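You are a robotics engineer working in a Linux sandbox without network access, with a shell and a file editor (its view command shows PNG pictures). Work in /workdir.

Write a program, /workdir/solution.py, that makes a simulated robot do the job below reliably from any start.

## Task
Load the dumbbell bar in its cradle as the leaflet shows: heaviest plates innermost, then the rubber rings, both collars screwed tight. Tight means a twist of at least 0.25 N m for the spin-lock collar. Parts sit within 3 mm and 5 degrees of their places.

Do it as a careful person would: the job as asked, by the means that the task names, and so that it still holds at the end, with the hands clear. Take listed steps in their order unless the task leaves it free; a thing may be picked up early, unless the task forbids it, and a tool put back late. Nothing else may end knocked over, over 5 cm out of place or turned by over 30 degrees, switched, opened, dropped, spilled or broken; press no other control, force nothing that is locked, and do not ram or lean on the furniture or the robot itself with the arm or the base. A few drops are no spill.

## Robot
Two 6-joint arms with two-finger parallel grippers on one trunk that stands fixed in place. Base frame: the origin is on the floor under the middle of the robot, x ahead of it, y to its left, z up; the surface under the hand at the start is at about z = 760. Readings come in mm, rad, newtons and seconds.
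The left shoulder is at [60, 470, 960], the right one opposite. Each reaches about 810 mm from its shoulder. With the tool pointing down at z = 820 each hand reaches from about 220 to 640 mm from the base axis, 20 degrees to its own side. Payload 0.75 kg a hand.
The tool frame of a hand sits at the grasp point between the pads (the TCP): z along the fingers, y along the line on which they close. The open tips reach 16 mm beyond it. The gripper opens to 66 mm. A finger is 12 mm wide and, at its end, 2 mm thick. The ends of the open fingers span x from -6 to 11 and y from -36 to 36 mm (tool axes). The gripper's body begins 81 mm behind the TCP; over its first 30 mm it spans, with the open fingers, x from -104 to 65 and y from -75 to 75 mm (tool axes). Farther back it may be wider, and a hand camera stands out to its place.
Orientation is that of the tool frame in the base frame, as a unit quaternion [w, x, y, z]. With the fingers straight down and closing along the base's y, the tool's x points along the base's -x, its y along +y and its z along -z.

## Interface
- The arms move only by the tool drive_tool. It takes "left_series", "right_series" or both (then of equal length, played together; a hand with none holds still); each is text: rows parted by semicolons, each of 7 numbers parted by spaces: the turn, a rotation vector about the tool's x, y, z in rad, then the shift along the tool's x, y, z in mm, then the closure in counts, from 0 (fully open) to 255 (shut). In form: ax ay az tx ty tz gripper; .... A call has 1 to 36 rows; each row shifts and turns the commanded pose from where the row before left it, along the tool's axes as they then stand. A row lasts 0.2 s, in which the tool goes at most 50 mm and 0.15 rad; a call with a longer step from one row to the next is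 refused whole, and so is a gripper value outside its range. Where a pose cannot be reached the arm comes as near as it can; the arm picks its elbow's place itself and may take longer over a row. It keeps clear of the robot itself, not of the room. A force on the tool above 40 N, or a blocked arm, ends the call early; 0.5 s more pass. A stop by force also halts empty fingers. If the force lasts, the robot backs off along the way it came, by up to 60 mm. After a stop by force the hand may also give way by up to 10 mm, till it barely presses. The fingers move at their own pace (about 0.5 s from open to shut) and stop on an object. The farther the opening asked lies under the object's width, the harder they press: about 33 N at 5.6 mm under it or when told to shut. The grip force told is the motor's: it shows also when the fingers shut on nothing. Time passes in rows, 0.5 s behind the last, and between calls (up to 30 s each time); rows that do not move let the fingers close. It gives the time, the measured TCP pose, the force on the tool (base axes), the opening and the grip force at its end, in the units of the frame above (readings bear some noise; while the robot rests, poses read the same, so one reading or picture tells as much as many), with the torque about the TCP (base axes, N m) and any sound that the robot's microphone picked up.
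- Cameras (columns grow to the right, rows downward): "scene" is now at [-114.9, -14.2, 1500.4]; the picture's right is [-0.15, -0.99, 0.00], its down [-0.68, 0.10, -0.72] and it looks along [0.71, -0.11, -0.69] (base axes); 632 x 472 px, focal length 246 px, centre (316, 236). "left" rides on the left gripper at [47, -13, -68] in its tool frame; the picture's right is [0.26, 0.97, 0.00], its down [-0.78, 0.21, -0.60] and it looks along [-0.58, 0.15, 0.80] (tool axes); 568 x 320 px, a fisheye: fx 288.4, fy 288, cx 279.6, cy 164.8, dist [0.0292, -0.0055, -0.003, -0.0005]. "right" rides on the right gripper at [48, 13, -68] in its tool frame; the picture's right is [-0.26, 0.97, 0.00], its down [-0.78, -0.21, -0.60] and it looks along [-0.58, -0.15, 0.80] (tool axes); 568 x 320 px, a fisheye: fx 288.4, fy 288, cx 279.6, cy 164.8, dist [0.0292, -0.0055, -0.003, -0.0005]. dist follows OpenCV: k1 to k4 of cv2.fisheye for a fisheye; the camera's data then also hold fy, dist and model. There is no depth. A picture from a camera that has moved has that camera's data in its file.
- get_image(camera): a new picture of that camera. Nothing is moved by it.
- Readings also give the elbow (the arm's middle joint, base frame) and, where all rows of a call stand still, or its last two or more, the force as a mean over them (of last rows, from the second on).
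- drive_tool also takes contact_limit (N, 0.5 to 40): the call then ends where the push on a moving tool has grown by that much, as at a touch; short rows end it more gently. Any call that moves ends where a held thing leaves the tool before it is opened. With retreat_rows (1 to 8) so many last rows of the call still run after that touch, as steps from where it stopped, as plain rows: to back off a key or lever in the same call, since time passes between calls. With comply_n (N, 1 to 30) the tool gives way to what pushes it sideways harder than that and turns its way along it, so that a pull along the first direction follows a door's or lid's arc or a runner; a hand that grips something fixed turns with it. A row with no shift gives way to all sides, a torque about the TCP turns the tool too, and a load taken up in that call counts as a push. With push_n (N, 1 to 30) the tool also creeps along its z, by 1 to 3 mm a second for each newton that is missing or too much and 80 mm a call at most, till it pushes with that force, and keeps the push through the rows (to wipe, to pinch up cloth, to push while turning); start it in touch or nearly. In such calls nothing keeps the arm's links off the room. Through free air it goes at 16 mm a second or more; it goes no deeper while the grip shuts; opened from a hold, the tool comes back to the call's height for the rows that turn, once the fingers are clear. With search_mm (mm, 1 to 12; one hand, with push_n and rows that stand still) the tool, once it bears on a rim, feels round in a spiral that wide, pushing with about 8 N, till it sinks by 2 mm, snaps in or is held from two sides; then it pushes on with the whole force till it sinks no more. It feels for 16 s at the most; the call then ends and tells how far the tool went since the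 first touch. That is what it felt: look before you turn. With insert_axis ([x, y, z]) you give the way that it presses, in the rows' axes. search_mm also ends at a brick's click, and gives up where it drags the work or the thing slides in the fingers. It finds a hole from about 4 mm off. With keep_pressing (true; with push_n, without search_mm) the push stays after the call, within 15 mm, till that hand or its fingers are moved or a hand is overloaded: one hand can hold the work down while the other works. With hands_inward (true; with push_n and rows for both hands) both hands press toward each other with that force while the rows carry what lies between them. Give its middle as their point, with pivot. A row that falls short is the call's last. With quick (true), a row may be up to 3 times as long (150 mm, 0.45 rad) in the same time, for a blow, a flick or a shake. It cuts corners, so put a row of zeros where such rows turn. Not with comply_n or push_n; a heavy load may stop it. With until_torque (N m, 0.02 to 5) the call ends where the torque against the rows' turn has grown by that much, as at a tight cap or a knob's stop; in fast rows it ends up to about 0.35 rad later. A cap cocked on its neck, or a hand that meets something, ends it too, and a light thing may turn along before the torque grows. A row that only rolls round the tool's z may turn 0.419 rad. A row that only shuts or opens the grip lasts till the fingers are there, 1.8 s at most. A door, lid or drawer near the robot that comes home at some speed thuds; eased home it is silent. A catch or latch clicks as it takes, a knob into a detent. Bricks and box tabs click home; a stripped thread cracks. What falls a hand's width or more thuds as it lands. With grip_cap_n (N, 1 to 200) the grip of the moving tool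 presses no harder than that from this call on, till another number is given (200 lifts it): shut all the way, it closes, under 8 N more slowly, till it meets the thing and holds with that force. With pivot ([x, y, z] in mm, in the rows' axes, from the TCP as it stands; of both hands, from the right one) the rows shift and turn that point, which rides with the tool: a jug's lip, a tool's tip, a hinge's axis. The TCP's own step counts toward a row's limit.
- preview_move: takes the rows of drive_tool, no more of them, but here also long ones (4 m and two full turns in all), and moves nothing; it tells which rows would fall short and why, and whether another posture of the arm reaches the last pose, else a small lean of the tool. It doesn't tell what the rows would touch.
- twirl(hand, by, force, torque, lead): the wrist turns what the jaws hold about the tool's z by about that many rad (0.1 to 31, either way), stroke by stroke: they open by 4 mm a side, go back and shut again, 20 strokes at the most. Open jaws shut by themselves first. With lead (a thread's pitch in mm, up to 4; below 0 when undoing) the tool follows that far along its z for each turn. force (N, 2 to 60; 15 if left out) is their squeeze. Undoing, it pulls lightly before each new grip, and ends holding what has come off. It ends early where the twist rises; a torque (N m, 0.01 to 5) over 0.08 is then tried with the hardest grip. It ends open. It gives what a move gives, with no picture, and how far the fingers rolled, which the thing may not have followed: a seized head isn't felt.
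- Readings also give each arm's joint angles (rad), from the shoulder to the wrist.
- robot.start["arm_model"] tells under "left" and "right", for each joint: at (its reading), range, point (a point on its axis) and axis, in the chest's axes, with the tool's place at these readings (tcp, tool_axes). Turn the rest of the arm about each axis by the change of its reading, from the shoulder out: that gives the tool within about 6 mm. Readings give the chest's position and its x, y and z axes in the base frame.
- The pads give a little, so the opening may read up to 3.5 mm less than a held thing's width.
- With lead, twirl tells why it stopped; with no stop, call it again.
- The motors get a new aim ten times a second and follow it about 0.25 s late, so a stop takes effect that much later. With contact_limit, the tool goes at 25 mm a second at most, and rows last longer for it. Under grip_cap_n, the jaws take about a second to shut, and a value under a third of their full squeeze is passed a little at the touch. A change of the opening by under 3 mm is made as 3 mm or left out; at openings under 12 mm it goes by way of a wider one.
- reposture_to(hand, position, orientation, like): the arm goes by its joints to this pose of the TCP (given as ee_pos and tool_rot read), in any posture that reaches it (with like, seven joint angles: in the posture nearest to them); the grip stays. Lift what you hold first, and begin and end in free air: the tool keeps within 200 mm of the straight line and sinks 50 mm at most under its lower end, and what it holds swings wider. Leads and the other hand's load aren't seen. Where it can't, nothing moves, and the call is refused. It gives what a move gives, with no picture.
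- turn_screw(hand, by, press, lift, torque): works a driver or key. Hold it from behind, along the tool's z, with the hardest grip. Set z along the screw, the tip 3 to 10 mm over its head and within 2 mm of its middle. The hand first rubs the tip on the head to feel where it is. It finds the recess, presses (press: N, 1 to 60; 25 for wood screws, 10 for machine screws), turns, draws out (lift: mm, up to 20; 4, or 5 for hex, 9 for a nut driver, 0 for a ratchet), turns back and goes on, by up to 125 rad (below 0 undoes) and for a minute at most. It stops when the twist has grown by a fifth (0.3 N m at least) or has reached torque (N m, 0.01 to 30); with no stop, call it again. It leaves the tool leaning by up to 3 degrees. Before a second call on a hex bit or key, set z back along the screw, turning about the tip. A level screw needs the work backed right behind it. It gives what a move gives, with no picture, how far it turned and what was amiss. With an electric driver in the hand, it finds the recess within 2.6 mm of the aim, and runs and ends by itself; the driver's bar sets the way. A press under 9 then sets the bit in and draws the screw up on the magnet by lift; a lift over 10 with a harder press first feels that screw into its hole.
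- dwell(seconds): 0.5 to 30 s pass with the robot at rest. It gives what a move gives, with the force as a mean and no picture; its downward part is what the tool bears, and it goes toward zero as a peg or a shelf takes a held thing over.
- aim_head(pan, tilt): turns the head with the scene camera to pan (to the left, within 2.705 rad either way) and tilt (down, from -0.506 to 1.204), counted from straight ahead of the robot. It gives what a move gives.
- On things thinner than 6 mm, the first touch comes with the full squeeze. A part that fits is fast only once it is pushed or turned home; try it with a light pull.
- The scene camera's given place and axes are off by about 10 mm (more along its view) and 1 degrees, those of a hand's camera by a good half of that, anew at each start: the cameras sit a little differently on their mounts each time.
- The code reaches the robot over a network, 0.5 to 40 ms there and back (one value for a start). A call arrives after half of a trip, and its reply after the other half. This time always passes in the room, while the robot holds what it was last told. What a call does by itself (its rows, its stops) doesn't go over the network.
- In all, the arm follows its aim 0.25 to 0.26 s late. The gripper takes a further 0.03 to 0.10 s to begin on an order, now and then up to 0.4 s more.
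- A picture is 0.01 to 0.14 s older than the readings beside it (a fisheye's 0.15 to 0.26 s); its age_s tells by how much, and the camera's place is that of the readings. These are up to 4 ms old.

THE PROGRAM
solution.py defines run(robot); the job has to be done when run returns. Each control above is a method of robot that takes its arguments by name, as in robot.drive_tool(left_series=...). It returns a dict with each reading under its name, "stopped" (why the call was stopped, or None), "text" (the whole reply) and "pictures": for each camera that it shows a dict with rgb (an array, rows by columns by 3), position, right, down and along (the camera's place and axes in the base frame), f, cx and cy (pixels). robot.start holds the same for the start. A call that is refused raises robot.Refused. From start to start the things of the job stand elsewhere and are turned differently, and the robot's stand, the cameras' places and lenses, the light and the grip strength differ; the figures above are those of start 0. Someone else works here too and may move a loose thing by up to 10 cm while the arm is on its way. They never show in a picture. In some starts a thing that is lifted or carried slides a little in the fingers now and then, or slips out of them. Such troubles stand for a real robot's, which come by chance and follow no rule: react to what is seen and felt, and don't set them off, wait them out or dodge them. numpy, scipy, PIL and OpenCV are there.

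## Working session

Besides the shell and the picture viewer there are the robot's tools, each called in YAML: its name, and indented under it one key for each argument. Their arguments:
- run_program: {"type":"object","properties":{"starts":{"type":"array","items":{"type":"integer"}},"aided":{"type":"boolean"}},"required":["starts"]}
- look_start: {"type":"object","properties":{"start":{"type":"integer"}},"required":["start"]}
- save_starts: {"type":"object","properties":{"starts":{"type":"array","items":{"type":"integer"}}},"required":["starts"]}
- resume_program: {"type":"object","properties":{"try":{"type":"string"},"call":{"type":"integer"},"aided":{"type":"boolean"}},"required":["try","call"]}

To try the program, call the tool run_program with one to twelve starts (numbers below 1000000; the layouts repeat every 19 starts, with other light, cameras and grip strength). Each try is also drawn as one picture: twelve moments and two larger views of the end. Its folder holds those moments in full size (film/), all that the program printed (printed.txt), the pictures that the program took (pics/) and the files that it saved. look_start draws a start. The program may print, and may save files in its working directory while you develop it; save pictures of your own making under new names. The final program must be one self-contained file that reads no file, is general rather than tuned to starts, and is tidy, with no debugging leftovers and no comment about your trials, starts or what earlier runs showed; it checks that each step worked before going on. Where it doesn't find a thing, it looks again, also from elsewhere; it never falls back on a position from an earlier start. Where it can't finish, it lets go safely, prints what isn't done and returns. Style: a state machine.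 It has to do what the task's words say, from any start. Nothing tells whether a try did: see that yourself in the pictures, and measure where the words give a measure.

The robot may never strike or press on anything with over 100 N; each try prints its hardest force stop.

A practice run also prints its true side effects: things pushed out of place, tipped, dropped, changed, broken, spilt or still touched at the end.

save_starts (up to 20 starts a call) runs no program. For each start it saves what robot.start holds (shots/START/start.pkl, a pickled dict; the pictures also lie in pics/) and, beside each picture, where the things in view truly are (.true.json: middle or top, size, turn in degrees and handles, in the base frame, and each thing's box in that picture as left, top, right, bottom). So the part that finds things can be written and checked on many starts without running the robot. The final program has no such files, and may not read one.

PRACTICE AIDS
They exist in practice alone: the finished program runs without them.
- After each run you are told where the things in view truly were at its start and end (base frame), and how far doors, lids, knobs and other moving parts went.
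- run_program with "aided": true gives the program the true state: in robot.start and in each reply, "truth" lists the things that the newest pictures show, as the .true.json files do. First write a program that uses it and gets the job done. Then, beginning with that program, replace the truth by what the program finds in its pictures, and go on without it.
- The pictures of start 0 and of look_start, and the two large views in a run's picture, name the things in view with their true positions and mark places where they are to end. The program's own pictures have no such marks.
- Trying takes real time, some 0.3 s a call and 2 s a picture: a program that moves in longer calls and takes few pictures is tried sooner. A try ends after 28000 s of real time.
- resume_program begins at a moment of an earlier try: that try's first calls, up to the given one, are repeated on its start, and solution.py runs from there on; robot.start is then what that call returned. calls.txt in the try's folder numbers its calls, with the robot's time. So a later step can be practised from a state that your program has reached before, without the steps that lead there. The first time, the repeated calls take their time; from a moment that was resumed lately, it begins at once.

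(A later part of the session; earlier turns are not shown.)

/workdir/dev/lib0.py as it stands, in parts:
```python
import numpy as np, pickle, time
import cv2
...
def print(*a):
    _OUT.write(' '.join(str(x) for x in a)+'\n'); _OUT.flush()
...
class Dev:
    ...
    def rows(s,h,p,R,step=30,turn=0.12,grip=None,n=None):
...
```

```bash
cd /workdir; mkdir -p dev/old; mv dev/e?.py dev/lib0.py dev/kin.py dev/old/ ; cat > dev/p0_head.py <<'E'
"""Load a spin-lock dumbbell bar: plates by weight, rubber rings, then both collars screwed tight.

Lengths are in mm, angles in rad unless a name says degrees, forces in N.
"""
from dataclasses import dataclass, field

import cv2
import numpy as np

UP = np.array([0.0, 0.0, 1.0])
ORIGIN = np.zeros(3)


class Trouble(Exception):
    """A step did not work out."""


# ---------------------------------------------------------------- geometry

def norm(v):
    return float(np.linalg.norm(v))


def unit(v):
    return np.asarray(v, float) / norm(v)


def across(v, axis):
    """The part of v that is square to a unit axis."""
    return v - axis * (v @ axis)


def rotation(vector):
    return cv2.Rodrigues(np.asarray(vector, float))[0]


def rotation_vector(matrix):
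    return Rotation.from_matrix(matrix).as_rotvec()


def turn_onto(a, b):
    """The smallest rotation that takes direction a onto direction b."""
    axis = np.cross(a, b)
    return rotation(axis * np.arctan2(norm(axis), a @ b) / max(norm(axis), 1e-12))


def side_grip(axis, pitch_degrees):
    """Tool axes with the jaws closing along `axis` and the fingers pitched forward from straight down."""
    pitch = np.radians(pitch_degrees)
    ahead = unit(np.cross(axis, UP))
    z = ahead * np.sin(pitch) + np.cross(axis, ahead) * np.cos(pitch)
    return np.column_stack([np.cross(axis, z), axis, z])


def fork_grip(outward, lean_degrees):
    """Tool axes with the jaws closing across the bar, leaning in from its end, camera outermost."""
    lean = np.radians(lean_degrees)
    up = unit(across(UP, outward))
    z = -outward * np.sin(lean) - up * np.cos(lean)
    x = outward * np.cos(lean) - up * np.sin(lean)
    return np.column_stack([x, np.cross(z, x), z])

E
sed -i 's/^import numpy as np$/import numpy as np\nfrom scipy.spatial.transform import Rotation/' dev/p0_head.py
cat > dev/p1_motion.py <<'E'

# ---------------------------------------------------------------- arms

class Chain:
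    """Kinematics of one arm, from the model that the robot gives."""

    def __init__(self, model, chest):
        self.live = [i for i, axis in enumerate(model["axis"]) if norm(axis) > 0.5]
        self.zero = np.array(model["at"])[self.live]
        self.range = np.array(model["range"])[self.live]
        self.points = np.array(model["point"])[self.live] + chest
        self.axes = np.array([unit(model["axis"][i]) for i in self.live])
        self.tcp = np.array(model["tcp"]) + chest
        self.tool = Rotation.from_matrix(np.array(model["tool_axes"]).T).as_matrix()

    def forward(self, q, spot=ORIGIN):
        """Place of a point that rides with the tool, the tool's axes, and the Jacobian there."""
        turn, shift, axes, points = np.eye(3), ORIGIN, [], []
        for axis, point, angle in zip(self.axes, self.points, q - self.zero):
            axes.append(turn @ axis)
            points.append(turn @ point + shift)
            turn = turn @ rotation(axis * angle)
            shift = points[-1] - turn @ point
        tool = turn @ self.tool
        place = turn @ self.tcp + shift + tool @ spot
        axes = np.array(axes)
        return place, tool, np.vstack([np.cross(axes, place - np.array(points)).T, axes.T])

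    def inverse(self, place, tool, q, spot=ORIGIN, shoulder=None):
        """Joints near q for that pose, or None. With the shoulder held, the tool's axes give way."""
        q = np.array(q, float)
        weights = np.repeat([1.0, 200.0 if shoulder is None else 20.0], 3) / 200
        if shoulder is not None:
            q[1] = shoulder
        for _ in range(60):
            at, axes, jacobian = self.forward(q, spot)
            error = np.r_[place - at, rotation_vector(tool @ axes.T)] * weights
            jacobian = jacobian * weights[:, None]
            if shoulder is not None:
                jacobian[:, 1] = 0
            step = np.linalg.solve(jacobian.T @ jacobian + 1e-5 * np.eye(6), jacobian.T @ error)
            if np.abs(step).max() < 2e-5:
                break
            q = np.clip(q + step * min(1, 0.3 / np.abs(step).max()), *self.range.T)
        return q if norm(error if shoulder is None else error[:3]) < 0.005 else None


class Arm:
    """One arm. Its joints are soft and stick, so each is aimed past its goal by what it will lag."""

    STIFFNESS = np.array([60.0, 200.0, 230.0, 50.0, 100.0, 30.0])    # N m / rad
    FRICTION = np.array([0.5, 11.0, 6.0, 6.0, 4.0, 4.0]) / 1000      # lag that friction causes
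    LIFT_LIMIT = 4.0                                                 # N m of load that the shoulder can raise

    def __init__(self, cell, name):
        self.cell, self.name = cell, name
        self.chain = Chain(cell.reply["arm_model"][name], np.array(cell.reply["chest position"]))
        self.aim = self.q
        self.bias, self.friction, self.way = np.zeros(6), self.FRICTION.copy(), np.zeros(6)
        self.closure = 0
        self.weight, self.spot = 0.0, ORIGIN

    def reading(self, key):
        return self.cell.reply[f"{self.name}_{key}"]

    @property
    def q(self):
        """Joint angles, refined by the more finely given place of the tool."""
        q = np.array(self.reading("joint angles"))[self.chain.live]
        place, _, jacobian = self.chain.forward(q)
        linear = jacobian[:3]
        return q + linear.T @ np.linalg.solve(linear @ linear.T + 4e3 * np.eye(3), self.reading("ee_pos") - place)

    @property
    def width(self):
        return self.reading("grip_width")

    def pose(self, spot=ORIGIN):
        return self.chain.forward(self.q, spot)[:2]

    def flex(self, q, force, spot):
        """How far the aim has to lead the joints for the tool to exert that force."""
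        return self.chain.forward(q, spot)[2][:3].T @ force / 1000 / self.STIFFNESS

    def lead(self, q, way):
        return self.bias + self.flex(q, self.weight * UP, self.spot) + self.friction * way

    def send(self, aims, rest=1, **options):
        """Play a list of joint aims as rows."""
        rows, (place, tool, _) = [], self.chain.forward(self.aim)
        for aim in aims:
            end, end_tool, _ = self.chain.forward(aim)
            count = int(max(norm(end - place) / 40, np.abs(aim - self.aim).max() / 0.2,
                            norm(rotation_vector(tool.T @ end_tool)) / 0.13)) + 1
            for q in np.linspace(self.aim, aim, count + 1)[1:]:
                end, end_tool, _ = self.chain.forward(q)
                rows.append(np.r_[rotation_vector(tool.T @ end_tool), tool.T @ (end - place)])
                place, tool = end, end_tool
            self.aim = aim
        rows += [np.zeros(6)] * rest
        lines = [" ".join(f"{v:.6f}" for v in row) + f" {self.closure}" for row in rows]
        for first in range(0, len(lines), 36):
            series = {f"{self.name}_series": "; ".join(lines[first:first + 36])}
            reply = self.cell.call("drive_tool", **series, **options)
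            if reply["stopped"] or "commanded pose is now" in reply["text"] or "out of reach" in reply["text"]:
                self.aim, self.way = self.q, np.zeros(6)
                raise Trouble(f"the {self.name} arm was stopped: {reply['stopped'] or 'out of reach'}")

    def solve(self, place, tool, q, spot=ORIGIN):
        """Joints for a pose, without asking the shoulder to raise more than it can."""
        goal = self.chain.inverse(place, tool, q, spot)
        reach = norm((place - self.chain.points[0])[:2])
        if goal is not None and goal[1] < q[1] and self.weight * reach / 1000 > self.LIFT_LIMIT:
            goal = self.chain.inverse(place, tool, q, spot, shoulder=q[1])
        if goal is None:
            raise Trouble(f"the {self.name} arm cannot reach {np.round(place)}")
        return goal

    def follow(self, path, rest=1):
        """Move through joint goals in free air, and learn the joints' lag from where they come to rest."""
        start, old_way, aims = self.q, self.way, []
        last = start
        for q in path:
            self.way = np.where(np.abs(q - last) > 5e-4, np.sign(q - last), self.way)
            aims.append(q + self.lead(q, self.way))
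            last = q
        self.send(aims, rest)
        now = self.q
        surprise = self.aim - now - self.lead(now, self.way)
        moved = np.abs(now - start) > 7e-4
        asked = np.abs(last - start) > 1e-3
        turned = (self.way * old_way < 0) & (np.abs(last - start).max() < 0.05)
        stuck = asked & ~moved
        surprise = np.where(stuck, surprise + 0.4 * self.FRICTION * self.way, np.where(moved, surprise, 0))
        share = np.where(turned | stuck, 0.5, 0.0)
        self.friction = np.clip(self.friction + share * surprise * self.way, 0.4 * self.FRICTION, 2 * self.FRICTION)
        self.bias = self.bias + (1 - share) * surprise

    def move(self, place, tool=None, spot=ORIGIN, pace=30.0, within=None):
        """Take a point that rides with the tool straight to a place; `within` asks for that accuracy."""
        q = self.q
        start, axes, _ = self.chain.forward(q, spot)
        tool = axes if tool is None else tool
        twist = rotation_vector(tool @ axes.T)
        count = int(max(norm(place - start) / pace, norm(twist) / 0.11)) + 1
        path = []
        for share in np.linspace(0, 1, count + 1)[1:]:
            q = self.solve(start + share * (place - start), rotation(share * twist) @ axes, q, spot)
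            path.append(q)
        self.follow(path)
        for _ in range(5 if within else 0):
            if norm(self.pose(spot)[0] - place) < within:
                break
            self.follow([self.solve(place, tool, self.q, spot)])

    def shift(self, step, **options):
        self.move(self.pose()[0] + step, **options)

    def press(self, place, tool, spot, force):
        """Aim at a pose that lies at or near a touch, and add a force there."""
        q = self.solve(place, tool, self.q, spot)
        rates = np.linalg.lstsq(self.chain.forward(q, spot)[2], np.r_[unit(force), ORIGIN], rcond=None)[0]
        self.way = np.clip(rates / 3e-4, -1, 1)
        self.send([q + self.lead(q, self.way) + self.flex(q, force, spot)])

    def relax(self):
        """Aim where the arm is, so that it presses on nothing."""
        q = self.q
        self.way = np.zeros(6)
        self.send([q + self.lead(q, self.way)])

    def jaws(self, opening, wait=True):
        self.closure = int(np.clip(round((66 - opening) / 0.259), 0, 255))
        if wait:
            self.send([], rest=4)

    def anchor(self):
        """Make the robot's commanded pose and the aim kept here the same."""
        self.aim = self.q
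        place, tool, _ = self.chain.forward(self.aim)
        self.cell.call("reposture_to", hand=self.name, position=place.tolist(),
                       orientation=np.roll(Rotation.from_matrix(tool).as_quat(), 1).tolist())

E
cat > /tmp/reach.py <<'E'
exec(open('/workdir/dev/p0_head.py').read()); exec(open('/workdir/dev/p1_motion.py').read())
import pickle,json
np.set_printoptions(precision=2,suppress=True,linewidth=200)
s=pickle.load(open('/workdir/shots/0/start.pkl','rb'))
C={h:Chain(s['arm_model'][h],np.array(s['chest position'])) for h in('left','right')}
u=np.array([0,1.,0])
def ik(h,p,R,spot=ORIGIN):
    c=C[h]; q=c.zero; p0,R0,_=c.forward(q,spot); w=rotation_vector(R@R0.T)
    for t in np.linspace(0,1,12)[1:]:
        q2=c.inverse(p0+t*(p-p0),rotation(t*w)@R0,q,spot)
        if q2 is None and t>0.99: return None
        if q2 is not None:q=q2
    return q
for B in ([525,20],[475,70],[475,-80],[525,-30],[475,170]):
  B=np.array(B+[850.])
  for h,sd in(('left',1),('right',-1)):
    print(B,h)
    for nm,off,z,spot in(('blue',85,825,(16,0,35)),('ring',177,794,(3,0,31)),('red',223,833,(18,0,40)),('yel',315,815,(12,0,31))):
        p=B+[-175,sd*off,z-850]
        print('   ',nm,[ (a,None if (q:=ik(h,p,side_grip(u,a),np.array(spot,float))) is None else (round(q[3],1),round(q[4],2))) for a in (10,20,35,45)])
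    for nm,off,spot in(('tip',190,(18,0,40)),('home',82,(18,0,40))):
        print('   ',nm,[ (a,None if (q:=ik(h,B+[0,sd*off,0],side_grip(u,a),np.array(spot,float))) is None else (round(q[3],1),round(q[4],2))) for a in (20,35,45,55)])
    o=sd*u
    print('    colpick',ik(h,B+[-175,sd*269,-54],fork_grip(o,30)),'colon',ik(h,B+o*140,fork_grip(o,30)),'\n    fork',ik(h,B+o*95,fork_grip(o,45)),'end',ik(h,B+o*140,fork_grip(o,90)))
E
python /tmp/reach.py | sed 's/np.float64//g'
```

```text
[525.  20. 850.] left
    blue [(10, ((-0.2), (0.98))), (20, ((-0.4), (0.86))), (35, ((-0.8), (0.79))), (45, ((-1.1), (0.84)))]
    ring [(10, ((-0.2), (0.72))), (20, ((-0.5), (0.59))), (35, ((-1.1), (0.58))), (45, ((-1.5), (0.7)))]
    red [(10, ((-0.2), (0.82))), (20, ((-0.4), (0.68))), (35, ((-1.0), (0.6))), (45, ((-1.3), (0.68)))]
    yel [(10, ((-0.1), (0.64))), (20, ((-0.4), (0.46))), (35, ((-1.4), (0.38))), (45, ((-1.9), (0.55)))]
    tip [(20, ((-0.2), (0.91))), (35, ((-0.6), (0.62))), (45, ((-1.1), (0.53))), (55, ((-1.6), (0.59)))]
    home [(20, ((-0.3), (1.13))), (35, ((-0.6), (0.84))), (45, ((-0.9), (0.74))), (55, ((-1.3), (0.74)))]
    colpick [ 0.27  0.31  2.3   0.98  0.62 -2.14] colon [ 0.42  0.7   1.31  0.58  0.98 -1.44] 
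    fork [ 0.43  0.76  1.32  0.93  0.93 -1.68] end [ 0.23  0.98  1.45  1.75  1.42 -2.45]
[525.  20. 850.] right
    blue [(10, ((-0.2), (1.06))), (20, ((-0.4), (0.94))), (35, ((-0.8), (0.86))), (45, ((-1.0), (0.9)))]
    ring [(10, ((-0.2), (0.78))), (20, ((-0.5), (0.66))), (35, ((-1.0), (0.64))), (45, ((-1.3), (0.74)))]
    red [(10, ((-0.2), (0.87))), (20, ((-0.4), (0.73))), (35, ((-0.9), (0.66))), (45, ((-1.3), (0.73)))]
    yel [(10, ((-0.2), (0.68))), (20, ((-0.4), (0.51))), (35, ((-1.2), (0.45))), (45, ((-1.7), (0.6)))]
    tip [(20, ((-0.2), (0.98))), (35, ((-0.6), (0.7))), (45, ((-1.0), (0.61))), (55, ((-1.5), (0.65)))]
    home [(20, ((-0.3), (1.27))), (35, ((-0.6), (0.94))), (45, ((-0.9), (0.83))), (55, ((-1.2), (0.81)))]
    colpick [ 0.4   0.34  2.25  1.    0.58 -2.04] colon [ 0.49  0.76  1.2   0.55  0.99 -1.34] 
    fork [ 0.5   0.82  1.2   0.9   0.91 -1.57] end [ 0.31  1.    1.39  1.8   1.36 -2.42]
[475.  70. 850.] left
    blue [(10, ((-0.2), (0.86))), (20, ((-0.4), (0.77))), (35, ((-0.9), (0.76))), (45, ((-1.1), (0.85)))]
    ring [(10, ((-0.2), (0.61))), (20, ((-0.6), (0.51))), (35, ((-1.2), (0.57))), (45, ((-1.5), (0.73)))]
    red [(10, ((-0.2), (0.76))), (20, ((-0.4), (0.63))), (35, ((-1.0), (0.6))), (45, ((-1.3), (0.72)))]
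    yel [(10, ((-0.1), (0.59))), (20, ((-0.4), (0.41))), (35, ((-1.5), (0.35))), (45, ((-2.0), (0.57)))]
    tip [(20, ((-0.3), (0.77))), (35, ((-0.7), (0.52))), (45, ((-1.3), (0.48))), (55, ((-1.8), (0.6)))]
    home [(20, ((-0.3), (0.94))), (35, ((-0.7), (0.72))), (45, ((-1.1), (0.67))), (55, ((-1.4), (0.73)))]
    colpick [ 0.13  0.2   2.52  1.03  0.62 -2.35] colon [ 0.37  0.51  1.67  0.65  0.88 -1.61] 
    fork [ 0.38  0.57  1.68  1.04  0.87 -1.89] end [ 0.14  0.87  1.74  1.7   1.5  -2.62]
[475.  70. 850.] right
    blue [(10, ((-0.2), (1.13))), (20, ((-0.4), (1.04))), (35, ((-0.7), (1.0))), (45, ((-0.9), (1.03)))]
    ring [(10, ((-0.2), (0.83))), (20, ((-0.5), (0.75))), (35, ((-0.9), (0.77))), (45, ((-1.2), (0.86)))]
    red [(10, ((-0.2), (0.9))), (20, ((-0.4), (0.81))), (35, ((-0.9), (0.79))), (45, ((-1.1), (0.87)))]
    yel [(10, ((-0.2), (0.7))), (20, ((-0.5), (0.59))), (35, ((-1.1), (0.61))), (45, ((-1.4), (0.74)))]
    tip [(20, ((-0.3), (1.0))), (35, ((-0.7), (0.78))), (45, ((-1.0), (0.73))), (55, ((-1.4), (0.77)))]
    home [(20, ((-0.3), (1.33))), (35, ((-0.6), (1.04))), (45, ((-0.9), (0.95))), (55, ((-1.1), (0.94)))]
    colpick [ 0.62  0.3   2.32  1.15  0.46 -1.99] colon [ 0.63  0.71  1.3   0.55  0.89 -1.24] 
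    fork [ 0.63  0.77  1.31  0.93  0.79 -1.53] end [ 0.45  0.94  1.54  1.94  1.3  -2.54]
[475. -80. 850.] left
    blue [(10, ((-0.2), (1.16))), (20, ((-0.4), (1.06))), (35, ((-0.7), (1.02))), (45, ((-0.9), (1.05)))]
    ring [(10, ((-0.2), (0.85))), (20, ((-0.5), (0.77))), (35, ((-0.9), (0.78))), (45, ((-1.1), (0.87)))]
    red [(10, ((-0.2), (0.92))), (20, ((-0.4), (0.83))), (35, ((-0.8), (0.81))), (45, ((-1.1), (0.88)))]
    yel [(10, ((-0.2), (0.71))), (20, ((-0.5), (0.61))), (35, ((-1.1), (0.62))), (45, ((-1.4), (0.75)))]
    tip [(20, ((-0.3), (1.02))), (35, ((-0.7), (0.8))), (45, ((-1.0), (0.75))), (55, ((-1.3), (0.79)))]
    home [(20, ((-0.3), (1.39))), (35, ((-0.6), (1.08))), (45, ((-0.8), (0.98))), (55, ((-1.1), (0.96)))]
    colpick [ 0.65  0.31  2.3   1.14  0.45 -1.96] colon [ 0.64  0.73  1.26  0.54  0.9  -1.22] 
    fork [ 0.65  0.78  1.27  0.92  0.79 -1.5 ] end [ 0.47  0.95  1.52  1.95  1.29 -2.53]
[475. -80. 850.] right
    blue [(10, ((-0.2), (0.85))), (20, ((-0.4), (0.76))), (35, ((-0.9), (0.75))), (45, ((-1.2), (0.83)))]
    ring [(10, ((-0.2), (0.6))), (20, ((-0.6), (0.5))), (35, ((-1.3), (0.56))), (45, ((-1.5), (0.72)))]
    red [(10, ((-0.2), (0.75))), (20, ((-0.4), (0.62))), (35, ((-1.0), (0.58))), (45, ((-1.4), (0.7)))]
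    yel [(10, ((-0.1), (0.58))), (20, ((-0.4), (0.4))), (35, ((-1.5), (0.31))), (45, ((-2.0), (0.55)))]
    tip [(20, ((-0.2), (0.76))), (35, ((-0.7), (0.5))), (45, ((-1.3), (0.46))), (55, ((-1.8), (0.59)))]
    home [(20, ((-0.3), (0.92))), (35, ((-0.7), (0.7))), (45, ((-1.1), (0.65))), (55, ((-1.5), (0.72)))]
    colpick [ 0.09  0.2   2.52  1.    0.63 -2.37] colon [ 0.35  0.5   1.68  0.65  0.88 -1.63] 
    fork [ 0.35  0.56  1.7   1.04  0.88 -1.91] end [ 0.12  0.86  1.75  1.67  1.51 -2.62]
[525. -30. 850.] left
    blue [(10, ((-0.2), (1.08))), (20, ((-0.4), (0.96))), (35, ((-0.8), (0.88))), (45, ((-1.0), (0.91)))]
    ring [(10, ((-0.2), (0.8))), (20, ((-0.5), (0.68))), (35, ((-1.0), (0.66))), (45, ((-1.3), (0.75)))]
    red [(10, ((-0.2), (0.88))), (20, ((-0.4), (0.75))), (35, ((-0.9), (0.68))), (45, ((-1.2), (0.74)))]
    yel [(10, ((-0.2), (0.69))), (20, ((-0.4), (0.53))), (35, ((-1.2), (0.47))), (45, ((-1.6), (0.61)))]
    tip [(20, ((-0.3), (1.0))), (35, ((-0.6), (0.72))), (45, ((-1.0), (0.63))), (55, ((-1.4), (0.66)))]
    home [(20, ((-0.3), (1.32))), (35, ((-0.6), (0.97))), (45, ((-0.9), (0.85))), (55, ((-1.2), (0.83)))]
    colpick [ 0.43  0.34  2.23  1.    0.57 -2.01] colon [ 0.51  0.78  1.16  0.54  1.   -1.31] 
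    fork [ 0.52  0.83  1.17  0.89  0.91 -1.55] end [ 0.33  1.01  1.37  1.82  1.34 -2.41]
[525. -30. 850.] right
    blue [(10, ((-0.2), (0.96))), (20, ((-0.4), (0.84))), (35, ((-0.8), (0.78))), (45, ((-1.1), (0.82)))]
    ring [(10, ((-0.2), (0.7))), (20, ((-0.5), (0.57))), (35, ((-1.2), (0.56))), (45, ((-1.5), (0.69)))]
    red [(10, ((-0.2), (0.81))), (20, ((-0.4), (0.67))), (35, ((-1.0), (0.58))), (45, ((-1.4), (0.66)))]
    yel [(10, ((-0.1), (0.63))), (20, ((-0.4), (0.45))), (35, ((-1.4), (0.36))), (45, ((-1.9), (0.54)))]
    tip [(20, ((-0.2), (0.89))), (35, ((-0.6), (0.6))), (45, ((-1.1), (0.52))), (55, ((-1.6), (0.58)))]
    home [(20, ((-0.3), (1.11))), (35, ((-0.6), (0.82))), (45, ((-0.9), (0.72))), (55, ((-1.3), (0.73)))]
    colpick [ 0.24  0.31  2.31  0.97  0.63 -2.16] colon [ 0.41  0.69  1.34  0.58  0.98 -1.46] 
    fork [ 0.41  0.74  1.35  0.94  0.93 -1.7 ] end [ 0.21  0.97  1.46  1.73  1.43 -2.45]
[475. 170. 850.] left
    blue [(10, ((-0.2), (0.74))), (20, ((-0.5), (0.63))), (35, ((-1.0), (0.62))), (45, ((-1.3), (0.74)))]
    ring [(10, ((-0.2), (0.51))), (20, ((-0.6), (0.36))), (35, ((-1.7), (0.44))), (45, ((-1.9), (0.69)))]
    red [(10, ((-0.1), (0.71))), (20, ((-0.3), (0.54))), (35, ((-1.0), (0.39))), (45, ((-1.6), (0.5)))]
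    yel [(10, ((0.0), (0.57))), (20, ((0.1), (0.36))), (35, ((2.0), (0.08))), (45, None)]
    tip [(20, ((-0.2), (0.67))), (35, ((-0.6), (0.34))), (45, ((-1.6), (0.28))), (55, ((-2.3), (0.48)))]
    home [(20, ((-0.3), (0.78))), (35, ((-0.7), (0.53))), (45, ((-1.3), (0.5))), (55, ((-1.8), (0.61)))]
    colpick [-0.28  0.21  2.49  0.77  0.76 -2.51] colon [ 0.14  0.44  1.79  0.66  0.95 -1.83] 
    fork [ 0.15  0.51  1.8   1.    0.98 -2.07] end [-0.1   0.86  1.75  1.49  1.62 -2.62]
[475. 170. 850.] right
    blue [(10, ((-0.2), (1.58))), (20, ((-0.3), (1.39))), (35, ((-0.6), (1.27))), (45, ((-0.8), (1.25)))]
    ring [(10, ((-0.2), (1.05))), (20, ((-0.4), (0.97))), (35, ((-0.8), (0.95))), (45, ((-1.0), (1.0)))]
    red [(10, ((-0.2), (1.08))), (20, ((-0.4), (0.99))), (35, ((-0.7), (0.95))), (45, ((-1.0), (0.99)))]
    yel [(10, ((-0.2), (0.83))), (20, ((-0.5), (0.75))), (35, ((-0.9), (0.75))), (45, ((-1.2), (0.84)))]
    tip [(20, ((-0.3), (1.29))), (35, ((-0.6), (1.02))), (45, ((-0.9), (0.93))), (55, ((-1.2), (0.92)))]
    home [(20, None), (35, None), (45, None), (55, None)]
    colpick [ 0.85  0.43  2.06  0.97  0.41 -1.58] colon [ 0.77  0.97  0.78  0.43  1.04 -0.96] 
    fork [ 0.77  1.03  0.79  0.73  0.86 -1.15] end [ 0.63  1.07  1.25  2.03  1.12 -2.42]
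```

```bash
cd /workdir
cat > dev/p2_things.py <<'E'

# ---------------------------------------------------------------- the things of the job

BAR_HALF = 148.0          # from the bar's middle to either tip
BAR_RADIUS = 12.5
FLANGE = 75.0             # from the bar's middle to the face that the first plate rests on
THREAD_START = 140.0      # where a collar's middle stops sliding and has to be turned
THREAD_PITCH = 5.0


@dataclass(frozen=True)
class Kind:
    name: str
    radius: float
    thickness: float
    mass: float           # kg
    spot: tuple           # where its middle sits in the tool frame when it is held
    home: float           # its middle's distance from the bar's middle when loaded
    short: float          # how far from home the fingers have to let go of it


RED = Kind("1 kg plate", 64.0, 10.0, 1.0, (18, 0, 40), 80.0, 2.0)
BLUE = Kind("0.75 kg plate", 56.5, 10.0, 0.75, (16, 0, 35), 90.0, 27.0)
YELLOW = Kind("0.5 kg plate", 46.5, 10.0, 0.5, (10, 0, 33), 100.0, 24.0)
GREEN = Kind("0.25 kg plate", 34.0, 10.0, 0.25, (4, 0, 33), 110.0, 20.0)
RING = Kind("rubber ring", 24.5, 5.0, 0.01, (3, 0, 32), 117.5, 16.0)
COLLAR = Kind("collar", 27.5, 20.0, 0.15, (-3.5, 0, 3.5), 130.0, 8.0)
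ORDER = (RED, BLUE, YELLOW, GREEN, RING, COLLAR)


@dataclass
class Part:
    """A loose part as last seen; its normal points away from the bar's middle."""
    kind: Kind
    centre: np.ndarray
    normal: np.ndarray


@dataclass
class End:
    """One end of the bar with the arm that serves it; tip and axis are as that arm's camera sees them."""
    arm: Arm
    side: int
    outward: np.ndarray = None
    tip: np.ndarray = None
    axis: np.ndarray = None
    waiting: dict = field(default_factory=dict)     # kind -> Part still in the holder
    loaded: dict = field(default_factory=dict)      # kind -> its middle's distance from the bar's middle

    def point(self, distance):
        """The point on the bar's axis at that distance from its middle."""
        return self.tip + self.outward * (distance - BAR_HALF)

    def distance(self, point):
        return BAR_HALF + (point - self.tip) @ self.outward


class Cell:
    """The robot, with its newest readings."""

    def __init__(self, robot):
        self.robot, self.reply = robot, robot.start

    def call(self, control, **arguments):
        try:
            self.reply = getattr(self.robot, control)(**arguments)
        except self.robot.Refused as refusal:
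            raise Trouble(f"{control} was refused: {refusal}") from refusal
        return self.reply

    def picture(self, camera):
        return self.robot.get_image(camera=camera)["pictures"][camera]

E
cat > dev/t3_truth.py <<'E'

class Eyes:
    """Aided stand-in."""
    def __init__(self, cell):
        self.cell = cell; self.known = {}
    def snap(self, cam, tag):
        self.cell.robot.tag = tag
        self.cell.picture(cam)
        self.T = self.cell.robot.truth
    def things(self, kind):
        name = {RING: 'rubber ring', COLLAR: 'spin-lock collar'}.get(kind, 'change plate')
        return [t for t in self.T if t['name'] == name and abs(t['size'][0] - 2 * kind.radius) < 2]
    def nearest(self, kind, p):
        c = self.things(kind)
        if not c: raise Trouble('not seen ' + kind.name)
        t = min(c, key=lambda t: norm(t['centre'] - p))
        if norm(t['centre'] - p) > 130: raise Trouble('not seen ' + kind.name)
        return np.array(t['centre'])
    def bar(self):
        b = [t for t in self.T if t['name'] == 'dumbbell bar']
        if b: self.known['bar'] = b[0]
        b = self.known['bar']; a = np.radians(b['yaw']); u = np.array([np.cos(a), np.sin(a), 0]); u *= np.sign(u[1])
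        return np.array(b['centre']), u
    def survey(self, ends):
        self.snap('scene', 'survey'); B, u = self.bar()
        for e in ends:
            e.outward = e.axis = e.side * u; e.tip = B + e.outward * BAR_HALF
            for k in ORDER:
                for t in self.things(k):
                    if (t['centre'] - B) @ e.outward > 0 and k not in e.loaded: e.waiting[k] = Part(k, np.array(t['centre']), e.outward)
            a, b = e.waiting.get(BLUE), e.waiting.get(YELLOW)
            if a and b:
                for p in e.waiting.values(): p.normal = unit((b.centre - a.centre) * [1, 1, 0])
    def part(self, end, part, tag):
        self.snap(end.arm.name, f'{tag} {part.kind.name}'); part.centre = self.nearest(part.kind, part.centre)
    def held(self, end, part, tag, bar=True):
        self.snap(end.arm.name, f'{tag} {part.kind.name}')
        p, R = end.arm.pose(); c = self.nearest(part.kind, p)
        if bar: self.update(end)
        return R.T @ (c - p), R.T @ (end.outward if part.kind is COLLAR else R[:, 1] * end.side)
    def update(self, end):
        B, u = self.bar(); end.outward = end.axis = end.side * u; end.tip = B + end.outward * BAR_HALF
    def stack(self, end, tag):
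        self.snap(end.arm.name, tag); self.update(end)
        for k in end.loaded:
            try: end.loaded[k] = end.distance(self.nearest(k, end.point(end.loaded[k])))
            except Trouble: pass
        log('   stack', end.arm.name, {k.name: round(v, 1) for k, v in end.loaded.items()})

E
cat > dev/p4_job.py <<'E'

# ---------------------------------------------------------------- the job

FINGERTIPS = np.array([0.0, 0.0, 15.0])
STROKE = np.pi / 3        # one lobe of the collar


class Job:
    """The state machine. Each state is a method that returns the name of the next one."""

    def __init__(self, robot):
        self.cell = Cell(robot)
        self.eyes = Eyes(self.cell)
        self.ends = [End(Arm(self.cell, "left"), 1), End(Arm(self.cell, "right"), -1)]
        self.steps = [(end, kind) for kind in ORDER for end in self.ends]
        self.end = self.kind = self.part = None
        self.state = "wake"

    def run(self):
        while self.state:
            self.state = getattr(self, self.state)()

    @property
    def arm(self):
        return self.end.arm

    # -- shared moves

    def pitch_for(self, places, axis, spot):
        """The fingers' pitch nearest to 35 degrees at which the arm reaches these places with a bent wrist."""
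        for pitch in sorted(range(5, 55, 5), key=lambda degrees: abs(degrees - 36)):
            tool = side_grip(axis, pitch)
            joints = [self.arm.chain.inverse(place, tool, self.arm.chain.zero, spot) for place in places]
            if all(q is not None and q[4] > 0.5 and abs(q[3]) < 1.3 for q in joints):
                return tool
        raise Trouble(f"the {self.arm.name} arm cannot reach {np.round(places[-1])}")

    def park(self, end):
        arm = end.arm
        arm.move(np.array([300.0, end.side * 400.0, 1060.0]), side_grip(np.array([0.0, 1.0, 0.0]), 0), pace=38)

    def slide(self, spot, tool, origin, inward, length, most):
        """Push along a line till `length` is covered or `most` newtons move nothing; gives the way covered."""
        arm, force, step = self.arm, 0.0, 3.0
        covered = (arm.pose(spot)[0] - origin) @ inward
        for _ in range(60):
            if covered > length - 0.5 or force > most:
                break
            arm.press(origin + inward * min(covered + step, length), tool, spot, inward * max(force, 0.01))
            before, covered = covered, (arm.pose(spot)[0] - origin) @ inward
            log(f'      slide f={force} step={step:.1f} cov={covered:.1f}/{length:.1f} off={across(arm.pose(spot)[0] - origin, inward)} F={arm.reading("ft_force")}', brief(self))
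            gain = covered - before
            if gain < max(1.0, 0.5 * step):
                force += 1.0
            elif gain > step + 2.0:
                force = max(force - 1.0, 0.0)
            step = float(np.clip(gain * 1.3, 0.5, 6.0))
        return covered

    # -- states

    def wake(self):
        for end in self.ends:
            end.arm.anchor()
            self.park(end)
        self.cell.call("aim_head", pan=0.0, tilt=0.9)
        for end in self.ends:
            for opening in (15, 40, 66):
                end.arm.jaws(opening); self.eyes.snap(end.arm.name, f'jaws {opening}')
        return "survey"

    def survey(self):
        self.eyes.survey(self.ends)
        return "choose"

    def choose(self):
        if not self.steps:
            self.turns = list(self.ends)
            return "take_collar"
        self.end, self.kind = self.steps[0]
        self.part = self.end.waiting[self.kind]
        return "find"

    def find(self):
        arm, part = self.arm, self.part
        arm.jaws(66, wait=False)
        if self.kind is COLLAR:
            tool = fork_grip(part.normal, 20)
            arm.move(part.centre + [0, 0, 130] + part.normal * 70, tool, pace=38)
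        else:
            tool = side_grip(part.normal * self.end.side, 5)
            arm.move(part.centre + tool[:, 0] * 75 + UP * (self.kind.radius + 70) - part.normal * 35, tool, pace=38)
        self.eyes.part(self.end, part, 'find')
        return "grasp"

    def grasp(self):
        arm, part, kind = self.arm, self.part, self.kind
        spot = np.array(kind.spot, float)
        if kind is COLLAR:
            tool = fork_grip(part.normal, 30)
        else:
            tool = self.pitch_for([part.centre], part.normal * self.end.side, spot)
            arm.jaws(kind.thickness + 28, wait=False)
        clear = kind.radius + 25 - (0 if kind is COLLAR else spot[2] - 16)
        arm.move(part.centre + UP * (clear + 10) - tool[:, 2] * 10, tool, spot, within=2)
        self.eyes.part(self.end, part, 'above')
        arm.move(part.centre + UP * 8, tool, spot, pace=10, within=1.5)
        self.eyes.part(self.end, part, 'around')
        arm.move(part.centre, tool, spot, pace=8, within=0.8)
        arm.jaws(0)
        log('   closed', arm.width, arm.reading('gripper_force'), brief(self))
        if abs(arm.width - (50 if kind is COLLAR else kind.thickness)) > 4:
            raise Trouble('empty grip')
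        return "lift"

    def lift(self):
        arm, kind = self.arm, self.kind
        arm.weight, arm.spot = kind.mass * 9.81, np.array(kind.spot, float)
        arm.shift(UP * 30, pace=8)
        log('   lifted', arm.width, brief(self))
        arm.shift(UP * 70, pace=20)
        log('   lifted', arm.width, brief(self))
        arm.spot, self.normal = self.eyes.held(self.end, self.part, 'lifted', bar=False)
        del self.end.waiting[kind]
        return "carry"

    def carry(self):
        arm, end, kind = self.arm, self.end, self.kind
        goal = end.point(BAR_HALF + kind.thickness / 2 + 35)
        if kind is COLLAR:
            tool = fork_grip(end.axis, 30)
        else:
            tool = self.pitch_for([goal, end.point(BAR_HALF - 25)], end.axis * end.side, arm.spot)
        at = arm.pose(arm.spot)[0]
        if end.distance(at) < end.distance(goal):
            arm.move(at + end.outward * (end.distance(goal) - end.distance(at)), None, arm.spot, pace=25)
        arm.move(goal + UP * (at - goal)[2], tool, arm.spot, pace=25)
        arm.move(goal + UP * 8, tool, arm.spot, pace=15)
        return "aim"

    def aim(self):
        arm, end, kind = self.arm, self.end, self.kind
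        for gap in (20.0, 9.0, 4.0):
            arm.spot, self.normal = self.eyes.held(end, self.part, 'aim')
            at, tool = arm.pose(arm.spot)
            tool = turn_onto(tool @ self.normal, end.axis) @ tool
            along = (at - end.tip) @ end.axis
            self.origin = at - across(at - end.tip, end.axis) + end.outward * (gap + kind.thickness / 2 - along)
            arm.move(self.origin, tool, arm.spot, pace=8, within=0.7)
            log('   aimed', gap, arm.pose(arm.spot)[0] - self.origin, np.degrees(rotation_vector(arm.pose()[1] @ tool.T)), 'spot', arm.spot, 'fr', arm.friction * 1000, 'bias', arm.bias * 1000)
        self.eyes.held(end, self.part, 'aimed')
        self.tool = tool
        return "thread"

    def thread(self):
        arm, end, kind = self.arm, self.end, self.kind
        start = BAR_HALF + kind.thickness / 2 + 4.0
        length = start - kind.home - kind.short
        while arm.chain.inverse(self.origin - end.outward * (length + 10), self.tool, arm.q, arm.spot) is None:
            length -= 3
        covered = self.slide(arm.spot, self.tool, self.origin, -end.outward, length, 6)
        if covered < 14:
            raise Trouble('not entered')
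        end.loaded[kind] = start - covered
        return "release"

    def release(self):
        arm, end, kind = self.arm, self.end, self.kind
        self.eyes.snap(arm.name, f'threaded {kind.name}')
        arm.weight = 0.0
        arm.relax()
        arm.jaws(66 if kind is COLLAR else kind.thickness + 8)
        log('   released', brief(self))
        arm.shift(-arm.pose()[1][:, 2] * (kind.radius + 25), pace=15)
        log('   withdrawn', brief(self))
        self.eyes.stack(end, f'released {kind.name}')
        arm.shift(UP * 40 + end.outward * 50)
        return "step_done" if kind is COLLAR or end.loaded[kind] < kind.home + 1.5 else "push"

    def push(self):
        arm, end, kind = self.arm, self.end, self.kind
        arm.jaws(37, wait=False)
        tool = fork_grip(end.axis, 45)
        arm.move(end.point(BAR_HALF + 45) + UP * 70, tool, FINGERTIPS)
        arm.move(end.point(BAR_HALF + 25) + UP * 15, tool, FINGERTIPS, pace=20, within=2)
        self.eyes.stack(end, f'fork {kind.name}')
        face = end.loaded[kind] + kind.thickness / 2
        origin = end.point(face + 7) + UP * 4
        arm.move(end.point(BAR_HALF + 5) + UP * 4, tool, FINGERTIPS, pace=10, within=1.5)
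        self.eyes.stack(end, f'fork2 {kind.name}')
        arm.move(origin, tool, FINGERTIPS, pace=8)
        self.slide(FINGERTIPS, tool, origin, -end.outward, end.loaded[kind] - kind.home + 14, 6)
        self.eyes.stack(end, f'pushed {kind.name}')
        arm.move(end.point(BAR_HALF + 25) + UP * 15, tool, FINGERTIPS, pace=15)
        self.eyes.stack(end, f'check {kind.name}')
        arm.shift(UP * 100 + end.outward * 20)
        return "step_done"

    def step_done(self):
        self.steps.pop(0)
        self.park(self.end)
        self.eyes.snap('scene', 'parked')
        return "choose"

    def take_collar(self):
        if not self.turns:
            return "tighten"
        self.end = end = self.turns[0]
        arm = self.arm
        self.kind = COLLAR
        arm.jaws(66, wait=False)
        arm.move(end.point(BAR_HALF + 60) + UP * 100, fork_grip(end.axis, 45))
        arm.move(end.point(BAR_HALF + 60) + UP * 30, fork_grip(end.axis, 75), pace=15, within=2)
        self.eyes.stack(end, 'end0')
        arm.move(end.point(BAR_HALF + 40) + UP * 3, fork_grip(end.axis, 90), pace=10, within=1)
        log('   end-on', arm.reading('ft_force'), arm.q)
        self.eyes.stack(end, 'end1')
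        arm.move(end.point(end.loaded[COLLAR] + 11), fork_grip(end.axis, 90), pace=8, within=0.8)
        log('   end-on', arm.reading('ft_force'), arm.q)
        self.eyes.stack(end, 'end2')
        return "screw"

    def screw(self):
        arm, end = self.arm, self.end
        first = 0.0 if end.side < 0 else -STROKE
        for stroke in range(16):
            place = end.point(end.loaded[COLLAR] + 11)
            level = fork_grip(end.axis, 90)
            arm.move(place, level @ rotation([0, 0, first]), within=1.0)
            arm.jaws(0)
            w0 = arm.width
            q = arm.q
            sense = np.sign(arm.chain.forward(q)[2][3:, 5] @ -end.axis)
            push = arm.flex(q, -end.outward * 3.0, ORIGIN)
            way = np.zeros(6); way[5] = sense
            try:
                arm.send([q + arm.lead(q, way) + push + way * STROKE], until_torque=0.5)
            except Trouble as t:
                log('   ', t, self.cell.reply['text'].split('\n')[-3:])
            now = arm.q
            log(f'   stroke {stroke} w={w0},{arm.width} turned={np.degrees(now[5] - q[5]):.1f} e6={(arm.aim - now)[5] * 1000:.1f} M={arm.reading("moment")} F={arm.reading("ft_force")} p={arm.pose()[0] - place}', brief(self))
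            arm.relax()
            arm.jaws(66)
            if stroke % 3 == 0: self.eyes.stack(end, f'stroke {stroke}')
            else:
                self.eyes.T = self.cell.robot.truth
                end.loaded[COLLAR] = end.distance(self.eyes.nearest(COLLAR, place))
        self.turns.pop(0)
        return "take_collar"

    def tighten(self):
        return None


def run(robot):
    Job(robot).run()
E
cat > dev/zz_dev.py <<'E'

# ================================================================ dev only
import pickle, io, time, traceback
np.set_printoptions(precision=1, suppress=True, linewidth=220)
_OUT = open('out.txt', 'w')
def log(*a):
    _OUT.write(' '.join(str(x) for x in a) + '\n'); _OUT.flush()
class Tap:
    def __init__(s, robot, n=0):
        s.r = robot; s.start = robot.start; s.Refused = robot.Refused; s.n = n; s.log = []; s.tag = ''
        s.truth = robot.start.get('truth'); s.last = robot.start
    def __getattr__(s, name):
        f = getattr(s.r, name)
        def g(**k):
            s.n += 1
            rep = f(**k)
            if 'truth' in rep: s.truth = rep['truth']
            if 'left_ee_pos' in rep: s.last = rep
            e = {a: b for a, b in rep.items() if a != 'pictures'}
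            if name == 'get_image':
                e['pic'] = {a: b for a, b in rep['pictures'][k['camera']].items() if a != 'rgb'}; e['read'] = {a: b for a, b in s.last.items() if a not in ('pictures', 'truth', 'text')}
            s.log.append(dict(n=s.n, name=name, args=k, tag=s.tag, rep=e)); s.tag = ''
            if rep.get('stopped'): log('!! stopped', s.n, rep['stopped'])
            return rep
        return g
def brief(job):
    T = job.cell.robot.truth
    if not T or job.end is None or job.end.tip is None: return ''
    k = job.kind; name = {RING: 'rubber ring', COLLAR: 'spin-lock collar'}.get(k, 'change plate'); p = job.arm.pose()[0]
    c = [t for t in T if t['name'] == name and abs(t['size'][0] - 2 * k.radius) < 2]
    out = ''
    if c:
        t = min(c, key=lambda t: norm(t['centre'] - p)); out += f"| part {[int(v) for v in t['centre']]} y{t['yaw']:.0f} t{t['tilt']}"
    for nm in ('dumbbell bar', 'loading cradle', 'plate holder'):
        c = [t for t in T if t['name'] == nm]
        if c:
            t = min(c, key=lambda t: norm(t['centre'] - p)); out += f" {nm.split()[1]} {[int(v) for v in t['centre']]} y{t['yaw']:.0f} t{t['tilt']}"
    return out
class _P(pickle.Pickler):
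    def persistent_id(s, o):
        if isinstance(o, type) and globals().get(o.__name__) is o: return ('cls', o.__name__)
        if isinstance(o, Tap): return ('tap',)
        if isinstance(o, Kind): return ('kind', ORDER.index(o))
def _dump(o):
    b = io.BytesIO(); _P(b).dump(o); return b.getvalue()
def _load(b, tap):
    class U(pickle.Unpickler):
        def persistent_load(s, i): return globals()[i[1]] if i[0] == 'cls' else tap if i[0] == 'tap' else ORDER[i[1]]
    return U(io.BytesIO(b)).load()
RESUME = None
def run(robot):
    tap = Tap(robot); snaps = {}; t0 = time.time()
    if RESUME:
        tap.n = RESUME[1]
        job = _load(pickle.load(open(f'/workdir/runs/{RESUME[0]}/snaps.pkl', 'rb'))[RESUME[1]], tap)
        if 'left_ee_pos' in robot.start: job.cell.reply = robot.start
        tap.last = job.cell.reply
        if len(RESUME) > 2: job.state = RESUME[2]
    else: job = Job(tap)
    try:
        while job.state:
            job.cell.reply = {k: v for k, v in job.cell.reply.items() if k != 'pictures'}
            snaps.setdefault(tap.n, _dump(job))
            log(f'== call {tap.n} t={job.cell.reply["time_s"]:.0f} real={time.time() - t0:.0f} {job.state}', job.end and job.end.arm.name, job.kind and job.kind.name)
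            job.state = job.advance() if hasattr(job, 'advance') else getattr(job, job.state)()
    except Exception:
        log(traceback.format_exc()); print('EXC', traceback.format_exc().splitlines()[-1])
    finally:
        log(f'== end call {tap.n} real={time.time() - t0:.0f}')
        pickle.dump(tap.log, open('log.pkl', 'wb')); pickle.dump(snaps, open('snaps.pkl', 'wb'))
E
cat > dev/mk.sh <<'E'
#!/bin/bash
# mk.sh [aided|dev|final] [RESUME tuple]
cd /workdir/dev
case $1 in
 aided) cat p0_head.py p1_motion.py p2_things.py t3_truth.py p4_job.py zz_dev.py > ../solution.py;;
 dev) cat p0_head.py p1_motion.py p2_things.py p3_vision.py p4_job.py zz_dev.py > ../solution.py;;
esac
[ -n "$2" ] && echo "RESUME = $2" >> ../solution.py
python3 -m py_compile ../solution.py
E
dev/mk.sh aided
```

```text
(no output)
```

run_program:
  starts: [0]
  aided: true

```text
start 0: the program ran to its end; ended at 17 s after 18 calls; force stops 0; side effects: none; picture: runs/011_start0/film.png
truly, at the start (base frame, mm): change plate middle [348.0, 327.0, 815.0], turned 88.0 degrees; change plate middle [348.0, 235.0, 833.0], turned 87.0 degrees; rubber ring middle [349.0, 189.0, 794.0], turned 88.0 degrees; change plate middle [349.0, 143.0, 803.0], turned 88.0 degrees; change plate middle [349.0, 97.0, 825.0], turned 87.0 degrees; change plate middle [355.0, -65.0, 825.0], turned 172.0 degrees; rubber ring middle [355.0, -111.0, 794.0], turned 172.0 degrees; change plate middle [355.0, -157.0, 803.0], turned 172.0 degrees; change plate middle [355.0, -203.0, 833.0], turned 170.0 degrees; change plate middle [355.0, -295.0, 815.0], turned 172.0 degrees; spin-lock collar middle [348.0, 281.0, 796.0], turned -89.0 degrees; spin-lock collar middle [355.0, -249.0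, 796.0], turned -91.0 degrees; plate holder middle [358.0, -180.0, 797.0], turned -90.0 degrees; dumbbell bar middle [525.0, 20.0, 850.0], turned -90.0 degrees; plate holder middle [352.0, 212.0, 797.0], turned -90.0 degrees; loading cradle middle [525.0, 20.0, 812.0], turned -90.0 degrees
truly, at the end (base frame, mm): change plate middle [348.0, 327.0, 815.0], turned 88.0 degrees; change plate middle [348.0, 235.0, 833.0], turned 87.0 degrees; rubber ring middle [349.0, 189.0, 794.0], turned 88.0 degrees; change plate middle [349.0, 143.0, 803.0], turned 88.0 degrees; change plate middle [349.0, 97.0, 825.0], turned 87.0 degrees; change plate middle [355.0, -65.0, 825.0], turned 172.0 degrees; rubber ring middle [355.0, -111.0, 794.0], turned 172.0 degrees; change plate middle [355.0, -157.0, 803.0], turned 172.0 degrees; change plate middle [355.0, -203.0, 833.0], turned 170.0 degrees; change plate middle [355.0, -295.0, 815.0], turned 172.0 degrees; spin-lock collar middle [348.0, 281.0, 796.0], turned -89.0 degrees; spin-lock collar middle [355.0, -249.0, 796.0], turned -91.0 degrees; plate holder middle [352.0, 212.0, 797.0], turned -90.0 degrees; plate holder middle [358.0, -180.0, 797.0], turned -90.0 degrees; table box left latch middle [637.0, -377.0, 879.0], turned to 148.0 degrees (shut 0.0, open 150.0); teal t-shirt middle [398.0, -685.0, 790.0], its own corners (two of the hem, then the upper outer ends) [[321.0, -665.0, 762.0], [387.0, -714.0, 765.0], [386.0, -771.0, 761.0], [343.0, -596.0, 761.0]], the middle of its top edge [497.0, -710.0, 769.0], 18% lying open
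truly, parts that move: table box left latch turns from 0 (shut) to 150 (open) degrees: 148 at the start, 148 to 148 on the way, 148 at the end
EXC KeyError: 'bar'
```

```bash
cd /workdir; cat runs/011*/out.txt; ls runs/011*/pics; python - <<'E'
import pickle
L=pickle.load(open('runs/011_start0/log.pkl','rb'))
for e in L: print(e['n'],e['name'],e['tag'],[t['name'][:8] for t in e['rep'].get('truth',[])])
E
```

```text
== call 0 t=0 real=0 wake None None
== call 17 t=17 real=16 survey None None
Traceback (most recent call last):
  File "solution.py", line 689, in run
    job.state = job.advance() if hasattr(job, 'advance') else getattr(job, job.state)()
                                                              ~~~~~~~~~~~~~~~~~~~~~~~^^
  File "solution.py", line 441, in survey
    self.eyes.survey(self.ends)
    ~~~~~~~~~~~~~~~~^^^^^^^^^^^
  File "solution.py", line 344, in survey
    self.snap('scene', 'survey'); B, u = self.bar()
                                         ~~~~~~~~^^
  File "solution.py", line 341, in bar
    b = self.known['bar']; a = np.radians(b['yaw']); u = np.array([np.cos(a), np.sin(a), 0]); u *= np.sign(u[1])
        ~~~~~~~~~~^^^^^^^
KeyError: 'bar'

== end call 18 real=17
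000_left.json
000_left.png
000_right.json
000_right.png
000_scene.json
000_scene.png
008_left.json
008_left.png
010_left.json
010_left.png
013_left.json
013_left.png
015_right.json
015_right.png
017_right.json
017_right.png
020_right.json
020_right.png
021_scene.json
021_scene.png
1 reposture_to  ['change p', 'change p', 'rubber r', 'change p', 'change p', 'change p', 'rubber r', 'change p', 'change p', 'change p', 'spin-loc', 'spin-loc', 'plate ho', 'dumbbell', 'plate ho', 'loading ']
2 drive_tool  ['change p', 'change p', 'rubber r', 'change p', 'change p', 'change p', 'rubber r', 'change p', 'change p', 'change p', 'spin-loc', 'spin-loc', 'plate ho', 'dumbbell', 'plate ho', 'loading ']
3 reposture_to  ['change p', 'change p', 'rubber r', 'change p', 'change p', 'change p', 'rubber r', 'change p', 'change p', 'change p', 'spin-loc', 'spin-loc', 'plate ho', 'dumbbell', 'plate ho', 'loading ']
4 drive_tool  ['change p', 'change p', 'rubber r', 'change p', 'change p', 'change p', 'rubber r', 'change p', 'change p', 'change p', 'spin-loc', 'spin-loc', 'plate ho', 'plate ho', 'table bo', 'teal t-s']
5 aim_head  ['change p', 'change p', 'rubber r', 'change p', 'change p', 'change p', 'rubber r', 'change p', 'change p', 'change p', 'spin-loc', 'spin-loc', 'plate ho', 'plate ho', 'table bo', 'teal t-s']
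6 drive_tool  ['change p', 'change p', 'rubber r', 'change p', 'change p', 'change p', 'rubber r', 'change p', 'change p', 'change p', 'spin-loc', 'spin-loc', 'plate ho', 'plate ho', 'table bo', 'teal t-s']
7 get_image jaws 15 ['change p', 'change p', 'rubber r', 'change p', 'change p', 'change p', 'rubber r', 'change p', 'change p', 'change p', 'spin-loc', 'spin-loc', 'plate ho', 'plate ho', 'table bo', 'teal t-s']
8 drive_tool  ['change p', 'change p', 'rubber r', 'change p', 'change p', 'change p', 'rubber r', 'change p', 'change p', 'change p', 'spin-loc', 'spin-loc', 'plate ho', 'plate ho', 'table bo', 'teal t-s']
9 get_image jaws 40 ['change p', 'change p', 'rubber r', 'change p', 'change p', 'change p', 'rubber r', 'change p', 'change p', 'change p', 'spin-loc', 'spin-loc', 'plate ho', 'plate ho', 'table bo', 'teal t-s']
10 drive_tool  ['change p', 'change p', 'rubber r', 'change p', 'change p', 'change p', 'rubber r', 'change p', 'change p', 'change p', 'spin-loc', 'spin-loc', 'plate ho', 'plate ho', 'table bo', 'teal t-s']
11 get_image jaws 66 ['change p', 'change p', 'rubber r', 'change p', 'change p', 'change p', 'rubber r', 'change p', 'change p', 'change p', 'spin-loc', 'spin-loc', 'plate ho', 'plate ho', 'table bo', 'teal t-s']
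12 drive_tool  ['change p', 'change p', 'rubber r', 'change p', 'change p', 'change p', 'rubber r', 'change p', 'change p', 'change p', 'spin-loc', 'spin-loc', 'plate ho', 'plate ho', 'table bo', 'teal t-s']
13 get_image jaws 15 ['change p', 'change p', 'rubber r', 'change p', 'change p', 'change p', 'rubber r', 'change p', 'change p', 'change p', 'spin-loc', 'spin-loc', 'plate ho', 'plate ho', 'table bo', 'teal t-s']
14 drive_tool  ['change p', 'change p', 'rubber r', 'change p', 'change p', 'change p', 'rubber r', 'change p', 'change p', 'change p', 'spin-loc', 'spin-loc', 'plate ho', 'plate ho', 'table bo', 'teal t-s']
15 get_image jaws 40 ['change p', 'change p', 'rubber r', 'change p', 'change p', 'change p', 'rubber r', 'change p', 'change p', 'change p', 'spin-loc', 'spin-loc', 'plate ho', 'plate ho', 'table bo', 'teal t-s']
16 drive_tool  ['change p', 'change p', 'rubber r', 'change p', 'change p', 'change p', 'rubber r', 'change p', 'change p', 'change p', 'spin-loc', 'spin-loc', 'plate ho', 'plate ho', 'table bo', 'teal t-s']
17 get_image jaws 66 ['change p', 'change p', 'rubber r', 'change p', 'change p', 'change p', 'rubber r', 'change p', 'change p', 'change p', 'spin-loc', 'spin-loc', 'plate ho', 'plate ho', 'table bo', 'teal t-s']
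18 get_image survey ['change p', 'change p', 'rubber r', 'change p', 'change p', 'change p', 'rubber r', 'change p', 'change p', 'change p', 'spin-loc', 'spin-loc', 'plate ho', 'plate ho', 'table bo', 'teal t-s']
```

View /workdir/runs/011_start0/pics/018_scene.png

```text
The path /workdir/runs/011_start0/pics/018_scene.png does not exist. Please provide a valid path.
```

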